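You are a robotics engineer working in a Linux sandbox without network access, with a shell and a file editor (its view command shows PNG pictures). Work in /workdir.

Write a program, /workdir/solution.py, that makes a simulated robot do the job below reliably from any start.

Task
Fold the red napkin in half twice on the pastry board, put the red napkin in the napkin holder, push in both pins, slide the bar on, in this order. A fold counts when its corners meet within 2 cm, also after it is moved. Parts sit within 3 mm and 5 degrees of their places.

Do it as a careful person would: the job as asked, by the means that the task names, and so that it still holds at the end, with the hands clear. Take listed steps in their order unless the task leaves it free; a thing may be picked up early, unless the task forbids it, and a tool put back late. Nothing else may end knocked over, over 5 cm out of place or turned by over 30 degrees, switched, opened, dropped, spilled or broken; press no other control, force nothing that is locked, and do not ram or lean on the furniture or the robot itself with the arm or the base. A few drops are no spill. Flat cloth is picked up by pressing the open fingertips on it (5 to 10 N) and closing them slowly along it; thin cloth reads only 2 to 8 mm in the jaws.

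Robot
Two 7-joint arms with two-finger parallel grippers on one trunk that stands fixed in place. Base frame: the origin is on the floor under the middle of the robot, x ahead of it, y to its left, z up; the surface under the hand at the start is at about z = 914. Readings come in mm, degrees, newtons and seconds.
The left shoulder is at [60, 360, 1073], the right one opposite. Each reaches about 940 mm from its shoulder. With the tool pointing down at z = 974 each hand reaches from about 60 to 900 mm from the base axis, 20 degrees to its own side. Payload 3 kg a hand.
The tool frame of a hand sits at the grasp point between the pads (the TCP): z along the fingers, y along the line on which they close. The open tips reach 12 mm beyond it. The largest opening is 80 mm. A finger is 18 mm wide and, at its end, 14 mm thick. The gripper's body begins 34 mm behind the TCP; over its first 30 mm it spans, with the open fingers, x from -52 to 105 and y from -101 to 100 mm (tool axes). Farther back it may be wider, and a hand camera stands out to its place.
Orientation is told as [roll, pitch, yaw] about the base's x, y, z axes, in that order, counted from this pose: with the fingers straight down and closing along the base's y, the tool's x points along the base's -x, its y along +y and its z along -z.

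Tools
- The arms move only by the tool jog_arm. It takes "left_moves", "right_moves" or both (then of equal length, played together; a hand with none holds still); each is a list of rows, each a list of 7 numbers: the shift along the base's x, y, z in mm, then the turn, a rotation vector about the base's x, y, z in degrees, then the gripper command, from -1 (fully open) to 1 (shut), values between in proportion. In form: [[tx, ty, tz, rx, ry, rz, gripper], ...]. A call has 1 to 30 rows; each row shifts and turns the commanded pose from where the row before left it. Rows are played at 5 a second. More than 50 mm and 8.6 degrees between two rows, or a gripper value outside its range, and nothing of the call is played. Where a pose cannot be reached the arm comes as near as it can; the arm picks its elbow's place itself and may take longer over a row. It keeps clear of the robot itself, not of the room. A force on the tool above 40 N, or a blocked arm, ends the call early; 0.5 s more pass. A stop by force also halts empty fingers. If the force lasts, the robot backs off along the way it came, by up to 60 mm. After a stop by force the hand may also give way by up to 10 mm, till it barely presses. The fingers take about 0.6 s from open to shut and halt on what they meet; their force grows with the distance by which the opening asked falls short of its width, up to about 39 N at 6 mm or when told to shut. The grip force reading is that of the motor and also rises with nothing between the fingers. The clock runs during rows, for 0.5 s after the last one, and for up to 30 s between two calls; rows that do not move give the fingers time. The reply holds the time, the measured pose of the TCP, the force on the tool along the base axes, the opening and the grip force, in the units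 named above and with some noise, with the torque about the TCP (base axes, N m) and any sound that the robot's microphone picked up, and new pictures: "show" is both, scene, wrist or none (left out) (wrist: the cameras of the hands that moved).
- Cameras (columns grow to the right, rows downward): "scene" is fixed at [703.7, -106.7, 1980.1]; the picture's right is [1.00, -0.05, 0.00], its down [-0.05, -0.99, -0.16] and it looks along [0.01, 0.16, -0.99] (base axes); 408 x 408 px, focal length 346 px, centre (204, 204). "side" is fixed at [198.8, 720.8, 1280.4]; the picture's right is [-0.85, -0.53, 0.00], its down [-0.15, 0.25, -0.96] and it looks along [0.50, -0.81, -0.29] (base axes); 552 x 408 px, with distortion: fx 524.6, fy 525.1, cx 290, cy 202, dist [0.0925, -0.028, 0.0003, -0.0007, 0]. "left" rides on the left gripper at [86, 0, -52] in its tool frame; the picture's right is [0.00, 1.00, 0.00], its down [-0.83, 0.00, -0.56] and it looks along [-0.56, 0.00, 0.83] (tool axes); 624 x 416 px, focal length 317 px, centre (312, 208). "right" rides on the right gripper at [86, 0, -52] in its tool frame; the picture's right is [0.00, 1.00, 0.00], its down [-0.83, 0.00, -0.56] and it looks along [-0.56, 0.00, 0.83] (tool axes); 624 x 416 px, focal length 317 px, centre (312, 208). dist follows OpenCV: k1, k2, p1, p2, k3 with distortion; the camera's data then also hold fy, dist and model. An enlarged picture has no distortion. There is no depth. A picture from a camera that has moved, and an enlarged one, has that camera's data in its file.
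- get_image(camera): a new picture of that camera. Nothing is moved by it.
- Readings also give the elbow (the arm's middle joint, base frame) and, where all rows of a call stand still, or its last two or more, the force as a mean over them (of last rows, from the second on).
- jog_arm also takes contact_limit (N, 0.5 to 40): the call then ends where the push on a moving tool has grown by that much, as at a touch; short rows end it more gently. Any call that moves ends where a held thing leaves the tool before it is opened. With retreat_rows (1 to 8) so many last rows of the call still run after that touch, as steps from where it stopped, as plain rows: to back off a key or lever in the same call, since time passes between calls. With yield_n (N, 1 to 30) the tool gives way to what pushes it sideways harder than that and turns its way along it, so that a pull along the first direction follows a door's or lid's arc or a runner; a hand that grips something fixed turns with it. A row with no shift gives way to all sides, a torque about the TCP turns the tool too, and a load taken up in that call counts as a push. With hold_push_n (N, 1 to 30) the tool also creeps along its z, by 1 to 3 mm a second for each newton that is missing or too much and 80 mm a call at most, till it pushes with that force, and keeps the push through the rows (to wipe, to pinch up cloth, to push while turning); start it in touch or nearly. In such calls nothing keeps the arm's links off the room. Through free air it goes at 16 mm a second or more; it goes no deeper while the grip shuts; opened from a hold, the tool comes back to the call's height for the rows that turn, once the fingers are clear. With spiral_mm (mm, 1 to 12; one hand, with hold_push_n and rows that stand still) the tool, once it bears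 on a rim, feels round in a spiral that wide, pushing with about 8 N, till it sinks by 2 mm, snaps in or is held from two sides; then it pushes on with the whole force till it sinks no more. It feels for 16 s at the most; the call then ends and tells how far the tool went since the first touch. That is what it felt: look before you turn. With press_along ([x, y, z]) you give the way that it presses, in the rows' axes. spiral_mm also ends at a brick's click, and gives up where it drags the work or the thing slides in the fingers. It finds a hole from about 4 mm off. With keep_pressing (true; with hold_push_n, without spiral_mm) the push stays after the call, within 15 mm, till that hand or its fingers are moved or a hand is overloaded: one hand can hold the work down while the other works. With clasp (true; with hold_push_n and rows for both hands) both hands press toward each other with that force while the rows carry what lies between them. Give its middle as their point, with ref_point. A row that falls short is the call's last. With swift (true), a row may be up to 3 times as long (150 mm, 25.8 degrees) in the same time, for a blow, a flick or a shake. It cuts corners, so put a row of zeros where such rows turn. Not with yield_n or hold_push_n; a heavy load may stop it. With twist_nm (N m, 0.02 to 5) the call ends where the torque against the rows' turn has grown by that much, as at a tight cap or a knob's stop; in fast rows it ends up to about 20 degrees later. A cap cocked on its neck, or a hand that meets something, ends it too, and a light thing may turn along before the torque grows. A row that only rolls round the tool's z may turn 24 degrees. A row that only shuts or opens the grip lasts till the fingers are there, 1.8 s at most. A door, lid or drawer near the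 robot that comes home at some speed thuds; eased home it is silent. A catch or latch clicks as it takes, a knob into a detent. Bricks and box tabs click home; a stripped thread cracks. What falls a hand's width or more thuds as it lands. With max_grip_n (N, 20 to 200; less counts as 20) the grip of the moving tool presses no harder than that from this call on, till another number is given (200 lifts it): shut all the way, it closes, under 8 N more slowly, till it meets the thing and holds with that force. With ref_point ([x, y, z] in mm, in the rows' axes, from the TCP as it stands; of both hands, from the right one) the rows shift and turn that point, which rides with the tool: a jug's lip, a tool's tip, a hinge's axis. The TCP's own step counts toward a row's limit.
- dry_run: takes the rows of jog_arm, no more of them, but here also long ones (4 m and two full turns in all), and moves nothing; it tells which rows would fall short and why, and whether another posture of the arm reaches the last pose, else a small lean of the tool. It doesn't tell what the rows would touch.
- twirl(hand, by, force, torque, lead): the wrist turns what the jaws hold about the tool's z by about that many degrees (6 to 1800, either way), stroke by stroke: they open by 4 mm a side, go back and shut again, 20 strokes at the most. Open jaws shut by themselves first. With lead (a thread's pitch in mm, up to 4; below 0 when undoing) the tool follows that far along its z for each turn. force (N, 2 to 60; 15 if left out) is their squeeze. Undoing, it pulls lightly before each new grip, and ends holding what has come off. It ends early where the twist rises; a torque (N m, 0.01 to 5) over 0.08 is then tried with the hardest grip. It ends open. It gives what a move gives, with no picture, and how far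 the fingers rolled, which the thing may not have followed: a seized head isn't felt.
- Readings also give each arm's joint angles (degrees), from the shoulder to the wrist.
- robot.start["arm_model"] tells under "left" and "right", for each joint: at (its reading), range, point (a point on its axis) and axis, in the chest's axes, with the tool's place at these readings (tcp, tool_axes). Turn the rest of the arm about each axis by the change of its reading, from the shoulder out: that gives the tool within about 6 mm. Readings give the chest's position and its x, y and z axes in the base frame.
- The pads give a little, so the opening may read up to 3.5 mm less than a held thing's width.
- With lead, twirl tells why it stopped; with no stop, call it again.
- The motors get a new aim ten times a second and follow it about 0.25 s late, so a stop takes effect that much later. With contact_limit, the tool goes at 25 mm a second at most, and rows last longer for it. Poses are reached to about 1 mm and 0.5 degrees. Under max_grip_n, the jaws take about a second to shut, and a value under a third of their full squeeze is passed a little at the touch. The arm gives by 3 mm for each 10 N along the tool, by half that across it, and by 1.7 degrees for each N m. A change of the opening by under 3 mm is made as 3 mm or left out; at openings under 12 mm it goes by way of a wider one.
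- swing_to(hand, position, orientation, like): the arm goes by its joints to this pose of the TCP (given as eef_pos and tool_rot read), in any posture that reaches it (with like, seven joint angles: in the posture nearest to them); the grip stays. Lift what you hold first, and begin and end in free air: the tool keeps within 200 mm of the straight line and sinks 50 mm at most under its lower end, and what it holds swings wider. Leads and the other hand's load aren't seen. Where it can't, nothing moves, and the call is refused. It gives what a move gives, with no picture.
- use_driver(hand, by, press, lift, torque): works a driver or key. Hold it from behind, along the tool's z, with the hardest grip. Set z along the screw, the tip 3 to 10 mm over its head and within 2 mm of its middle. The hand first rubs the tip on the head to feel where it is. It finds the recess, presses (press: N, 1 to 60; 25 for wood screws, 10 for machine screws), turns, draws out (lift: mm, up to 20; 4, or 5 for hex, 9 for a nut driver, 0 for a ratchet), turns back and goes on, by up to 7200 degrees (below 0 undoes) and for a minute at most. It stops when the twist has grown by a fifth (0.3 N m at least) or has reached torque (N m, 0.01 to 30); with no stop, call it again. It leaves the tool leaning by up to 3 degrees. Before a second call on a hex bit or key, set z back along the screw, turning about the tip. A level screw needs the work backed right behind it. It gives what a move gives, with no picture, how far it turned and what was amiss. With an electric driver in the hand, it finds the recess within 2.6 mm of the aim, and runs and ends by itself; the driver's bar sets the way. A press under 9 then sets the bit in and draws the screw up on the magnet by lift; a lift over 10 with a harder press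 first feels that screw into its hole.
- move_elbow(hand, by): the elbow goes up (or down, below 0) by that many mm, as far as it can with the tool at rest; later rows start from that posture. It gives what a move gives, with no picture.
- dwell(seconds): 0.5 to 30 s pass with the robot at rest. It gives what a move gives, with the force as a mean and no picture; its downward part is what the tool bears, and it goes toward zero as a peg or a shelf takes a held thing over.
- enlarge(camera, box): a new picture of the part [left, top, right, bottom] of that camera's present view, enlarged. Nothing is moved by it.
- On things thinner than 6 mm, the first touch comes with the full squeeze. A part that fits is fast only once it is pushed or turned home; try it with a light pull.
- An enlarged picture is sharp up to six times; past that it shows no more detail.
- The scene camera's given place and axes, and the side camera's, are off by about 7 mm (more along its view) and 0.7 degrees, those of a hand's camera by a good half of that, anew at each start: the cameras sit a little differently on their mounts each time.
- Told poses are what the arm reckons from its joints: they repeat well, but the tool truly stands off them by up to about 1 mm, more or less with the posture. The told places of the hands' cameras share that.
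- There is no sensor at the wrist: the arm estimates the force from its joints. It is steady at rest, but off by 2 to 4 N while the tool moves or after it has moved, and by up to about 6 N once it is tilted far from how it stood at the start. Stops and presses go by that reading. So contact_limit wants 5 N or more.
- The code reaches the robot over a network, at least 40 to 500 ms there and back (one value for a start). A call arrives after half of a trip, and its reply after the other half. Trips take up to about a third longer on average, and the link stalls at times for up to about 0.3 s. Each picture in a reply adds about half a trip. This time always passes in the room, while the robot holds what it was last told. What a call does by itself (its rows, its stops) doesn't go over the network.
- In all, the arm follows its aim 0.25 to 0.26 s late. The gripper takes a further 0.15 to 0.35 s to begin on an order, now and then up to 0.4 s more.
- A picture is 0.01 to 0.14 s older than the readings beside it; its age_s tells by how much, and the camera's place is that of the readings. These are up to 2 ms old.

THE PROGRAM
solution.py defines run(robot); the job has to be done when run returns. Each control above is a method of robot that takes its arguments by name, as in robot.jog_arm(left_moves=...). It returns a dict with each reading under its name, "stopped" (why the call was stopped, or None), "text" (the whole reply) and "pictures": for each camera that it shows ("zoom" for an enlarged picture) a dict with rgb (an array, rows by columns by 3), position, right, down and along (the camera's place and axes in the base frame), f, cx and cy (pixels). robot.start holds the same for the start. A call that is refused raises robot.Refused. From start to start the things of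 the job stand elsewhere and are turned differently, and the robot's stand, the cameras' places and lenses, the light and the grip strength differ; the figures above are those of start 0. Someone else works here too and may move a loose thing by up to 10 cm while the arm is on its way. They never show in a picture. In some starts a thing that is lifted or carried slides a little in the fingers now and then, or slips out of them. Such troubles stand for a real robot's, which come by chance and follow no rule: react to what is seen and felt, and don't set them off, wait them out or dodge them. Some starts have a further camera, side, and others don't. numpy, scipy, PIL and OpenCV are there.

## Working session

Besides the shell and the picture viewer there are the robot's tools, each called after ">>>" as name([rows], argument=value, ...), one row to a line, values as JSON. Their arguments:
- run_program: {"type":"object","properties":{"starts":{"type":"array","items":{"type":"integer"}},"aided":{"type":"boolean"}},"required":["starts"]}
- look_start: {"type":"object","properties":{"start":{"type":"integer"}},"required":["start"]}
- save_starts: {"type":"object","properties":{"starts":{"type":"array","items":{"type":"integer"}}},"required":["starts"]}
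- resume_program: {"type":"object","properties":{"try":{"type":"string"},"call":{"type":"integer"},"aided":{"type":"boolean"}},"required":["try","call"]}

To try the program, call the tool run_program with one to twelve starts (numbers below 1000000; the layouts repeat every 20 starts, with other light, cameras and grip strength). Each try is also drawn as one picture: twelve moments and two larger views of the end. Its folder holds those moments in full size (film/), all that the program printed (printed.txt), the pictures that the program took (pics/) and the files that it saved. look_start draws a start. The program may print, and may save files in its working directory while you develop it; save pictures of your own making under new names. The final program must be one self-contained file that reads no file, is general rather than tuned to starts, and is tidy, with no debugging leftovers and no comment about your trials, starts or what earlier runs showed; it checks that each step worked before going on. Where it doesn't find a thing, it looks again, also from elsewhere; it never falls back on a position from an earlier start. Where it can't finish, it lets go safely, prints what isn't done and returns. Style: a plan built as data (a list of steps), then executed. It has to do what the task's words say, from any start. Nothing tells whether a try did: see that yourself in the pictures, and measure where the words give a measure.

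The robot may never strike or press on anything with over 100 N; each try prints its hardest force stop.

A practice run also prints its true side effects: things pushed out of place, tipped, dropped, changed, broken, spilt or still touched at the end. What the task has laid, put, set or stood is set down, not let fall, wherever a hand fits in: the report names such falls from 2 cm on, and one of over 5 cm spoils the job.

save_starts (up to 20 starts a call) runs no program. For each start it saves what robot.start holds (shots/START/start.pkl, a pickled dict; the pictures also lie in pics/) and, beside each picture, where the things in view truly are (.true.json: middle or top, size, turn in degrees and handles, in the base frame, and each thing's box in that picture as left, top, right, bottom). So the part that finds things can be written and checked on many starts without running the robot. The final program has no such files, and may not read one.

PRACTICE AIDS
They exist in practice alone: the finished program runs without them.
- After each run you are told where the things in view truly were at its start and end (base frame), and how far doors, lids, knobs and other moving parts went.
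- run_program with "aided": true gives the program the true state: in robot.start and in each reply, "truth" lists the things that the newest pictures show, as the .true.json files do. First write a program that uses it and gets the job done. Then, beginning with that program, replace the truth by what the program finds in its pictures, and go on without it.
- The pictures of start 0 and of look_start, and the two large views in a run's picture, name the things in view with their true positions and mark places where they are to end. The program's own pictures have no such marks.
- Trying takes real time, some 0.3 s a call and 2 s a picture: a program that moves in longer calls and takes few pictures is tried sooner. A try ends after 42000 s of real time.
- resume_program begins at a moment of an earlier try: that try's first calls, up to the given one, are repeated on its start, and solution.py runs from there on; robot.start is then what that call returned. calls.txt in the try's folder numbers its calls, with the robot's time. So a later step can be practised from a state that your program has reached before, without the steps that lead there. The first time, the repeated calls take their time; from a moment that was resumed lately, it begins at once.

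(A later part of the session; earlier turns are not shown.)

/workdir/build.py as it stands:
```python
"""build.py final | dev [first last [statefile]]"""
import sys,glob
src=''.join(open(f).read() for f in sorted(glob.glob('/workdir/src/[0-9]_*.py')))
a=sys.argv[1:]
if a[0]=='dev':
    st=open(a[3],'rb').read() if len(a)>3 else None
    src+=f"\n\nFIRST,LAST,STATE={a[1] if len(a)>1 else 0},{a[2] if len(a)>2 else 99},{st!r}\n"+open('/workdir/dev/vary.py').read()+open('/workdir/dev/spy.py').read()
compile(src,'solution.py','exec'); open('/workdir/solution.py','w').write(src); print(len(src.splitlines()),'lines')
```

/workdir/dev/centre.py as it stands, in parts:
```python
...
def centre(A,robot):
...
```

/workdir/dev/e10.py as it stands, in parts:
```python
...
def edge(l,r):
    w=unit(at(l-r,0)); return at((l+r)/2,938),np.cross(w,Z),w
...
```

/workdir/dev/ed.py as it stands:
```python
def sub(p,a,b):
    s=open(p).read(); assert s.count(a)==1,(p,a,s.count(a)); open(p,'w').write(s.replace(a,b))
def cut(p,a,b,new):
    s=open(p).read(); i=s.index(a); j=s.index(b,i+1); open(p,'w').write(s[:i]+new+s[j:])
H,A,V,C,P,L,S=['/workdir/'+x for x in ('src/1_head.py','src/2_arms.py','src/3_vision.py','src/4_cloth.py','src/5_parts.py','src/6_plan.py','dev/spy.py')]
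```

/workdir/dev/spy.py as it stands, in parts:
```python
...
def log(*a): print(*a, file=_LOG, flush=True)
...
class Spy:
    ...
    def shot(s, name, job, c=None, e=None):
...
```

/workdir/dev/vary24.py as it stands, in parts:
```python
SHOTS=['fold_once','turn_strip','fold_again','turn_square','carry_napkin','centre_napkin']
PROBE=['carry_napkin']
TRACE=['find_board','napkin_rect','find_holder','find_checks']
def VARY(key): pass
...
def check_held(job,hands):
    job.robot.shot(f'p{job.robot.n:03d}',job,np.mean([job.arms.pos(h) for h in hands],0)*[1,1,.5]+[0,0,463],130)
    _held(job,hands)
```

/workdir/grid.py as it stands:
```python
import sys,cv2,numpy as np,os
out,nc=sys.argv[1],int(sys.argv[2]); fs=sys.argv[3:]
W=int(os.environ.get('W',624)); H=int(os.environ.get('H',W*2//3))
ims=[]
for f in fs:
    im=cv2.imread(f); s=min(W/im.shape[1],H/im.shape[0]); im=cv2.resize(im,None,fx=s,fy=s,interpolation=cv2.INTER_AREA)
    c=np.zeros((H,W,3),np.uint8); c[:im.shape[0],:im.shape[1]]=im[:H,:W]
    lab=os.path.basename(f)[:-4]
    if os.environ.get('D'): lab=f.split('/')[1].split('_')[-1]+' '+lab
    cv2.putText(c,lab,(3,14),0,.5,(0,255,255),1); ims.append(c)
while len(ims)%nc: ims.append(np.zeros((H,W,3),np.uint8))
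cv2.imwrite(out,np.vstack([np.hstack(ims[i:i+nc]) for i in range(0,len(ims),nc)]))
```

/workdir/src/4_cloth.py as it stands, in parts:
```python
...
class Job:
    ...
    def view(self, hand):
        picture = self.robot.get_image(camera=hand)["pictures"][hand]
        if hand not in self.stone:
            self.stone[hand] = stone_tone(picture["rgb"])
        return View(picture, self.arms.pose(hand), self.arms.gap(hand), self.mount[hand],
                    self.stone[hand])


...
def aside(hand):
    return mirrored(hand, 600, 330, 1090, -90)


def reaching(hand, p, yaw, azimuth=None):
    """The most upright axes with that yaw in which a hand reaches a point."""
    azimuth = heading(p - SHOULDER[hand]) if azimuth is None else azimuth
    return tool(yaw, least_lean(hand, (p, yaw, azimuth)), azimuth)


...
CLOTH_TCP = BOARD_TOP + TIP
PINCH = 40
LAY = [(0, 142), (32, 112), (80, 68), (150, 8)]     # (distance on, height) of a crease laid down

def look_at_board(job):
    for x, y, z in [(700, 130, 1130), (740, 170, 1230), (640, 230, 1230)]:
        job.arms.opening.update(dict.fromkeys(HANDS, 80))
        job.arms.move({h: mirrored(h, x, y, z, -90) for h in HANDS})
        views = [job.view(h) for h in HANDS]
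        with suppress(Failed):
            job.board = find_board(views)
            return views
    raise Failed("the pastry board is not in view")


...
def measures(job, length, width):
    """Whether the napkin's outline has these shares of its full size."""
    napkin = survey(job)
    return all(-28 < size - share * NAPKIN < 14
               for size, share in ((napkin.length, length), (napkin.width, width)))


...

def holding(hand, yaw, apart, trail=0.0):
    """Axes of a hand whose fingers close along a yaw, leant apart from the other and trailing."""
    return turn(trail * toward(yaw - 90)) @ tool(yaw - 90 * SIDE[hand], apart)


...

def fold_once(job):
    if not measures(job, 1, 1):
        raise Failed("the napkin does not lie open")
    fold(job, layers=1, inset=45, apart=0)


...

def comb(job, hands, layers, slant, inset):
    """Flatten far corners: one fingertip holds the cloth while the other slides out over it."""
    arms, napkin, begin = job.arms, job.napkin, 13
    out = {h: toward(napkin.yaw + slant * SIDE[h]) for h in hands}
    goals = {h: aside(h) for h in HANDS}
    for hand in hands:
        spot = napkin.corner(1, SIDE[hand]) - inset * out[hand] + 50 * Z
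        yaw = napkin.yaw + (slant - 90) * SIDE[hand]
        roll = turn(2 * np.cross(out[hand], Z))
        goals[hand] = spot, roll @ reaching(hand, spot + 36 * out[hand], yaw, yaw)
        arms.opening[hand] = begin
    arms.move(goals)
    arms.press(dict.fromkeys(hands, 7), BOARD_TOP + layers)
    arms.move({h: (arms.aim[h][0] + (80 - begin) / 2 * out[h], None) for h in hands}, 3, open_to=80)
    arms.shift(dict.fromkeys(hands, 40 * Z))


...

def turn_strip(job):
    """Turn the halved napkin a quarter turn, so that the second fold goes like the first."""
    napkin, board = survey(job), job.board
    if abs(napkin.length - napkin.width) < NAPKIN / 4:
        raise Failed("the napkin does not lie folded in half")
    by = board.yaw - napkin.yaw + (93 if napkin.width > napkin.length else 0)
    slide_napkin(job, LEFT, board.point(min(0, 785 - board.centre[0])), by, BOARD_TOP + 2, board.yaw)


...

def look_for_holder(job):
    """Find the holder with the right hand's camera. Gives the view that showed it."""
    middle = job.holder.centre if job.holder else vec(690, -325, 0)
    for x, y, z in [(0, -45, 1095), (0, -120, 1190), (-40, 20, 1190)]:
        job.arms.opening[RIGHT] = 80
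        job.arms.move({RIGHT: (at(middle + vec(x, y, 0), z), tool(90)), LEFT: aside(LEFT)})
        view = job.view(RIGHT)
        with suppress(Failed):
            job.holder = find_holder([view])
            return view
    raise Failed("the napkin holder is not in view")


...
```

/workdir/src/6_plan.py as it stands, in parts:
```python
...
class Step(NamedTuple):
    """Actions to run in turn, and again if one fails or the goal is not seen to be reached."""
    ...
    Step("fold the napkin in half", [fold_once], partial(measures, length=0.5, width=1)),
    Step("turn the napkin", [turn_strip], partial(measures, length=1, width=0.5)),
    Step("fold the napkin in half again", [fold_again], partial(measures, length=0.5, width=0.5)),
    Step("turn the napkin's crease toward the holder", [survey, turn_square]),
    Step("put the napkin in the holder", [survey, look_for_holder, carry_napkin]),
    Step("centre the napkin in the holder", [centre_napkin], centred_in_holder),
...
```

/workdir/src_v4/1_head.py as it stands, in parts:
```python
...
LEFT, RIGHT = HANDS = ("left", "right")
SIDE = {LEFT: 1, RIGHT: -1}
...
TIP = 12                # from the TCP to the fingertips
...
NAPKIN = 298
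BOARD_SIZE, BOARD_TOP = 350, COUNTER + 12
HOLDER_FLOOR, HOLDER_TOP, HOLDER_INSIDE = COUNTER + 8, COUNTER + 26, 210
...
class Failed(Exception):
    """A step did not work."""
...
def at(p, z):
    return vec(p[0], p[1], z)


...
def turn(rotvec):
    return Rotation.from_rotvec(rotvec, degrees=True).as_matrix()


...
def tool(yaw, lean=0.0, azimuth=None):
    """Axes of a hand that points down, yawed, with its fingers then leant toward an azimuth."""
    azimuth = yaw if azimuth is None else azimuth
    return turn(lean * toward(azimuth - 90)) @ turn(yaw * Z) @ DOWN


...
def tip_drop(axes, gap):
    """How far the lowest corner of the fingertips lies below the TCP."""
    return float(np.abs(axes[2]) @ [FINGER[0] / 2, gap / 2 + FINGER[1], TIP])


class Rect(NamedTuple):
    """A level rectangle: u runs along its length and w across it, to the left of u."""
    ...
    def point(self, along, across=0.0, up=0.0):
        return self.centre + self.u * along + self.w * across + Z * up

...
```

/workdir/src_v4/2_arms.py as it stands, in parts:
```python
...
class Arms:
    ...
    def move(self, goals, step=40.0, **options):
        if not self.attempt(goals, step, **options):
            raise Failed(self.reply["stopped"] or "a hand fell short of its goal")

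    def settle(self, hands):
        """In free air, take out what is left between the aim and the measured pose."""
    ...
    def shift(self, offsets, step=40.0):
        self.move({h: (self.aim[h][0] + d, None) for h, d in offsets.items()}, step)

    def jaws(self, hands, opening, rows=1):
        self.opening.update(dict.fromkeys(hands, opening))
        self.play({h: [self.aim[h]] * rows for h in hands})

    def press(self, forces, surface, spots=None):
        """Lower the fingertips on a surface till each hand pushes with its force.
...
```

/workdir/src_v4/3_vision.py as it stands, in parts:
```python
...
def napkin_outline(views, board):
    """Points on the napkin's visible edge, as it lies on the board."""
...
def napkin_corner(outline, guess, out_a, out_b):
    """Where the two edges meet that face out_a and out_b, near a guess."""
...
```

>>> resume_program(try="024_start29", call=46, aided=true)

```text
start 29: the program ran to its end; ended at 112 s after 29 calls; force stops 0; side effects: none; picture: runs/025_start29/film.png
truly, at the start (base frame, mm): red napkin middle [746.0, 9.0, 928.0], its own corners [[603.0, 159.0, 927.0], [591.0, -122.0, 927.0], [887.0, -144.0, 927.0], [901.0, 149.0, 926.0]], 98% lying open; pastry board top [714.0, 13.0, 926.0], turned -91.0 degrees; napkin holder top [690.0, -300.0, 922.0], turned 0.0 degrees; weight bar middle [822.0, 307.0, 923.0], turned 4.0 degrees; brass pin middle [677.0, 406.0, 946.0], turned -117.0 degrees; brass pin middle [722.0, 383.0, 946.0], turned -117.0 degrees; bottle stopper middle [661.0, 253.0, 924.0], turned -174.0 degrees; pin block middle [699.0, 394.0, 924.0], turned -27.0 degrees; napkin holder middle [690.0, -300.0, 927.0], turned 0.0 degrees; pastry board middle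 [714.0, 13.0, 920.0], turned -91.0 degrees
truly, at the end (base frame, mm): red napkin middle [708.0, 23.0, 929.0], its own corners [[570.0, 96.0, 927.0], [861.0, 81.0, 927.0], [837.0, 107.0, 927.0], [564.0, 77.0, 929.0]], 50% lying open; pastry board top [714.0, 13.0, 926.0], turned -91.0 degrees; napkin holder top [690.0, -300.0, 922.0], turned 0.0 degrees; weight bar middle [822.0, 307.0, 923.0], turned 4.0 degrees; brass pin middle [677.0, 406.0, 946.0], turned -117.0 degrees; brass pin middle [722.0, 383.0, 946.0], turned -117.0 degrees; pastry board middle [714.0, 13.0, 920.0], turned -91.0 degrees; bottle stopper middle [661.0, 253.0, 924.0], turned -174.0 degrees; pin block middle [699.0, 394.0, 924.0], turned -27.0 degrees; towel drawer middle [737.0, 172.0, 787.0], slid to 0.0 (shut 0.0, open 380.0); napkin holder middle [690.0, -300.0, 927.0], turned 0.0 degrees; cutlery drawer middle [736.0, -255.0, 786.0], slid to 0.0 (shut 0.0, open 380.0); wrap drawer middle [740.0, 527.0, 789.0], slid to 0.0 (shut 0.0, open 380.0); tea towel middle [960.0, 501.0, 917.0], its own corners [[793.0, 615.0, 915.0], [795.0, 611.0, 917.0], [802.0, 612.0, 918.0], [807.0, 612.0, 920.0]], 27% lying open
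truly, parts that move: cutlery drawer slides from 0 (shut) to 380 (open) mm: 0 at the start, 0 to 0 on the way, 0 at the end; towel drawer slides from 0 (shut) to 380 (open) mm: 0 at the start, 0 to 0 on the way, 0 at the end; wrap drawer slides from 0 (shut) to 380 (open) mm: 0 at the start, 0 to 0 on the way, 0 at the end
x: a hand fell short of its goal
Not done: x
```

```bash
cd /workdir && grep -E "RES|FAIL" runs/025_start29/log.txt | cut -c1-170; D=1 W=470 python3 grid.py v/g.png 3 runs/025_start29/s_*.png
```

```text
RES 80 8 15 3.1 3.1
RES 40 8 15 1.8 1.8
FAIL tests Failed('a hand fell short of its goal') 
```

View /workdir/v/g.png

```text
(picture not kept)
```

```bash
cd /workdir && sed -n '/ACT measures/,/RES fold_once/p' runs/024_start26/log.txt | grep -E "#|rect|T red" | head -22| cut -c1-150; python3 - <<'E'
exec(open('dev/ed.py').read())
cut(C,'PINCH = 40','def look_at_board','''RIDGE = 40      # the opening with which a ridge is gathered
BITE = 36       # how much of an edge is pinched
LAY = [(32, 112), (80, 68), (150, 8)]   # (distance back, height) of a crease that is laid down
# Legs, with a look after each, through (distance short of the far edge, height) of a held edge.
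ARC = [[(175, 105), (145, 108)], [(118, 98), (65, 55)], [(37, 30), (33, 12)]]
TRAIL, RELEASE = 25, 18


''')
cut(C,'def pinch_ridge','def comb','') if 'def pinch_ridge' in open(C).read() else None
cut(C,'def holding','def comb','''def trailing(yaw, lean, way):
    """Axes of a hand whose fingers trail as it draws the cloth along a way."""
    return tool(yaw, -lean, way)


def fold_once(job):
    """Pinch the line across the middle, lift it till both halves hang, and lay them down as one."""
    if not measures(job, 1, 1):
        raise Failed("the napkin does not lie open")
    arms, board, napkin, inset = job.arms, job.board, job.napkin, 45
    arms.opening.update(dict.fromkeys(HANDS, RIDGE))
    arms.move({h: (napkin.point(0, (napkin.width / 2 - inset) * SIDE[h], 55),
                   tool(napkin.yaw - 90 * SIDE[h])) for h in HANDS})
    arms.press(dict.fromkeys(HANDS, 7), BOARD_TOP + 1)
    arms.jaws(HANDS, 0, rows=2)
    arms.shift(dict.fromkeys(HANDS, 20 * Z), step=10)
    way = Rect(at(board.point(max(5, 770 - board.centre[0]), 8), CLOTH_TCP), board.yaw)
    across = NAPKIN / 2 - inset - 2
    for leg in ([(0, 142)], LAY):
        check_held(job, HANDS)
        arms.move({h: (*[way.point(-back, across * SIDE[h], up) for back, up in leg],
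                       tool(way.yaw - 90 * SIDE[h], 12, way.yaw)) for h in HANDS}, step=12)
    check_held(job, HANDS)
    arms.jaws(HANDS, 50)
    arms.shift(dict.fromkeys(HANDS, 50 * Z - 12 * way.u), step=15)


def end_below(job, guess, way, end):
    """The left hand's close look at the middle of the strip's near (-1) or far end."""
    outline = napkin_outline([job.view(LEFT)], job.board)
    half = NAPKIN / 4 * way.w
    spot = napkin_corner(outline, guess - half, end * way.u, -way.w) + half
    along, across = (outline - spot) @ way.u, (outline - spot) @ way.w
    beside = along[(np.abs(across) < 12) & (np.abs(along) < 25)]
    return at(spot + way.u * (np.median(beside) if len(beside) else 0), CLOTH_TCP)


def fold_again(job):
    """The left hand pinches the strip's right end against the board and lays it on the left end."""
    if not measures(job, 0.5, 1):
        raise Failed("the napkin does not lie folded in half")
    arms, napkin = job.arms, job.napkin
    way = Rect(at(napkin.centre, CLOTH_TCP), napkin.yaw + 90)
    near, far = [way.point(end * napkin.width / 2) for end in (-1, 1)]
    inward = (BITE - 8) / 2 * way.u
    axes = turn(-2 * way.w) @ reaching(LEFT, near + inward + 55 * Z, way.yaw + 90, napkin.yaw)
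    arms.opening[LEFT] = BITE + 8
    arms.move({LEFT: (near + inward + 55 * Z, axes), RIGHT: aside(RIGHT)})
    arms.settle([LEFT])
    near = end_below(job, near, way, -1)
    arms.press({LEFT: 7}, BOARD_TOP, {LEFT: near + inward - TIP * axes[:, 2]})
    arms.jaws([LEFT], 0, rows=2)
    arms.move({LEFT: (arms.aim[LEFT][0] + 18 * Z, near + inward + 57 * Z, None)}, step=10)
    far -= 25 * way.u
    for leg, share in zip(ARC, (0.3, 0.8, 1.0)):
        check_held(job, [LEFT])
        axes = tool(way.yaw + 90, -share * TRAIL, way.yaw)
        tips = at(-TIP * axes[:, 2], tip_drop(axes, 0) - TIP)
        arms.move({LEFT: (*[far - short * way.u + up * Z + tips for short, up in leg], axes)}, 14)
        if share < 1:
            with suppress(Failed):
                far = end_below(job, far, way, 1)
    check_held(job, [LEFT])
    arms.jaws([LEFT], RELEASE)
    here = arms.aim[LEFT][0]
    arms.move({LEFT: (here + 25 * way.u + 8 * Z, here + 35 * way.u + 50 * Z, None)}, step=12)


''')
cut(C,'def trailing','def fold_once','')
cut(C,'def turn_strip','def look_for_holder','')
sub(L,'''    Step("turn the napkin", [turn_strip], partial(measures, length=1, width=0.5)),\n''','')
sub(L,'''    Step("turn the napkin's crease toward the holder", [survey, turn_square]),\n''','')
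E
cat > dev/vary.py <<'E'
SHOTS=['fold_once','fold_again','carry_napkin','centre_napkin']
PROBE=['carry_napkin']
TRACE=['find_board','napkin_rect','end_below','find_holder','find_checks']
def VARY(key):
    global TRAIL,RELEASE,CV
    k=[0,1,3,6,7,9,11,13,14,15,17,19].index(key)
    TRAIL,RELEASE=[(25,18),(25,40),(15,40),(15,18)][k%4]; CV=k%3
    log('VARY',TRAIL,RELEASE,CV)
def carry_napkin(job):
    arms, napkin, holder = job.arms, job.napkin, job.holder
    opening, inset, F, roll, yaw = [(48,16,8,2.5,0),(74,29,11,2.5,0),(40,12,9,0,90)][CV]
    spot = napkin.point(0, inset - napkin.width / 2)
    arms.opening[RIGHT] = opening
    arms.move({RIGHT: (at(spot, CLOTH_TCP + 60), tool(napkin.yaw+yaw, roll, napkin.yaw - 90 if 0 else napkin.yaw+90))})
    arms.press({RIGHT: F}, BOARD_TOP+(4 if yaw else 0))
    arms.jaws([RIGHT], 0, rows=4)
    job.robot.shot('c0',job)
    arms.move({RIGHT: (arms.aim[RIGHT][0] + 42 * Z - 10 * napkin.w, None)}, step=12)
    job.robot.shot('c1',job)
    check_held(job, [RIGHT])
    end = holder.point(0, (inset if yaw else inset + opening / 2) - napkin.width / 2)
    arms.move({RIGHT: (at(end + 110 * holder.w, CLOTH_TCP + 40),
                       at(end, HOLDER_FLOOR + TIP + 5), tool(holder.yaw+yaw))}, step=16)
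    check_held(job, [RIGHT])
    job.napkin=napkin._replace(centre=holder.centre)
    if CV==0: arms.shift({RIGHT:-4*Z},step=2)
    arms.jaws([RIGHT], 48 if CV==0 else 70)
    arms.shift({RIGHT: 50 * Z}, step=20)
E
python3 build.py dev 0 4
```

```text
  #13 t=15.8/22 | l 699.8,130.6,1130.4 r-0,0,-90 F-0.6,1.2,1 g80.1 | r 699.7,-129.7,1130.9 r0,0,90 F-1.3,-1.9,-0.3 g80.1  
  #16 t=18.1/6 | l 739.6,170.1,1230.7 r0,0,-90 F-0.6,1.1,1.3 g80.1 | r 739.5,-169.7,1231 r0,0,90 F-1,-1.1,-1.6 g80.1  
    = napkin_rect [728.4,-9.1 yaw 0.1 288x283]
  #19 t=21.0/8 | l 728.1,87.6,983.1 r-0,0,-90 F0.1,0.9,-2.1 g40.0 | r 728.6,-105.1,983.8 r0,0,90 F1.4,0,1.7 g40.0  
  #20 t=21.8/3 | r 728.3,-105.1,982.6 r0,0,90 F1,0.4,2.8 g40.0  
  #21 t=22.6/2 | r 728.7,-106.5,982.5 r-0,0,90 F0.6,0.2,2.6 g40.0  
  #22 t=23.4/3 | r 729.3,-105.7,984.1 r0,0,90 F0.5,-0.1,2.4 g40.0  
  #23 t=24.4/3 | l 727.7,87.7,943.8 r-0,0,-90 F-1.2,-0.1,0.3 g40.0 | r 728.9,-105.5,944.2 r0,0,90 F0,-0.5,-0.3 g40.0  
  #24 t=25.6/10 | l 727.9,88.1,939.3 r0,0,-90 F-1.9,1.5,7 g39.8 | r 729.1,-105.6,939.7 r0,0,90 F-0.9,-1.6,4.9 g40.0  
  #25 t=26.3/9 | r 729.3,-105.5,939.7 r0,0,90 F-1.7,-2,6.7 g40.0  
  #26 t=32.1/63 | l 728,87.6,939.3 r0,0,-90 F-1.3,1.5,6.8 g2.9 | r 729.3,-105.2,939.7 r0,-0,90 F-0.6,-1.9,6.3 g2.2  
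  #27 t=33.8/15 | l 727.8,87.5,956.1 r0,0,-90 F-1.8,-0.3,-0.9 g1.8 | r 728.8,-105.5,955.6 r0,-0,90 F-0.5,-0.7,-1.5 g1.8  
      T red napkin 602,144,915 603,-153,915 858,-155,927 854,143,927 top 970.0 open 0.86
  #29 t=37.4/31 | l 823.2,66.5,1080.4 r12,0,-90 F-0.4,-0.1,-1.9 g1.8 | r 824.1,-139,1080 r-12,0,90 F-0.6,-0.7,-1.5 g1.8  
      T red napkin 798,115,944 824,-178,932 833,-182,933 808,113,943 top 1089.0 open 0.1
  #31 t=41.7/41 | l 673,66.5,946.8 r12,0,-90 F-0.9,-0.6,-0.5 g1.8 | r 673.7,-139.6,946.7 r-12,-0,90 F-0.6,-0.1,-0.2 g1.8  
      T red napkin 795,121,927 810,-175,927 811,-183,927 808,115,927 top 959.0 open 0.49
  #33 t=43.5/11 | l 673,66.5,947.1 r12,0,-90 F-1.3,0,-0.3 g49.9 | r 673.7,-139.5,946.7 r-12,-0,90 F-0.8,-1,0.1 g49.7  
  #34 t=44.9/3 | l 660.8,66.2,996.7 r12,0,-90 F0.2,1.1,-1.8 g49.9 | r 661.4,-139.2,996.5 r-12,-0,90 F1,-0.8,0.7 g49.7  
      T red napkin 795,124,927 806,-173,927 807,-180,927 807,118,927 top 950.0 open 0.51
  #36 t=46.5/3 | l 698.2,130.8,1130.8 r0,0,-90 F-1.6,0.9,-0.9 g79.9 | r 699.4,-128.7,1130.1 r0,-0,90 F-1.3,-1.8,-0.5 g79.6  
    = napkin_rect [735.3,-29.2 yaw -1.2 146x297]
1404 lines
```

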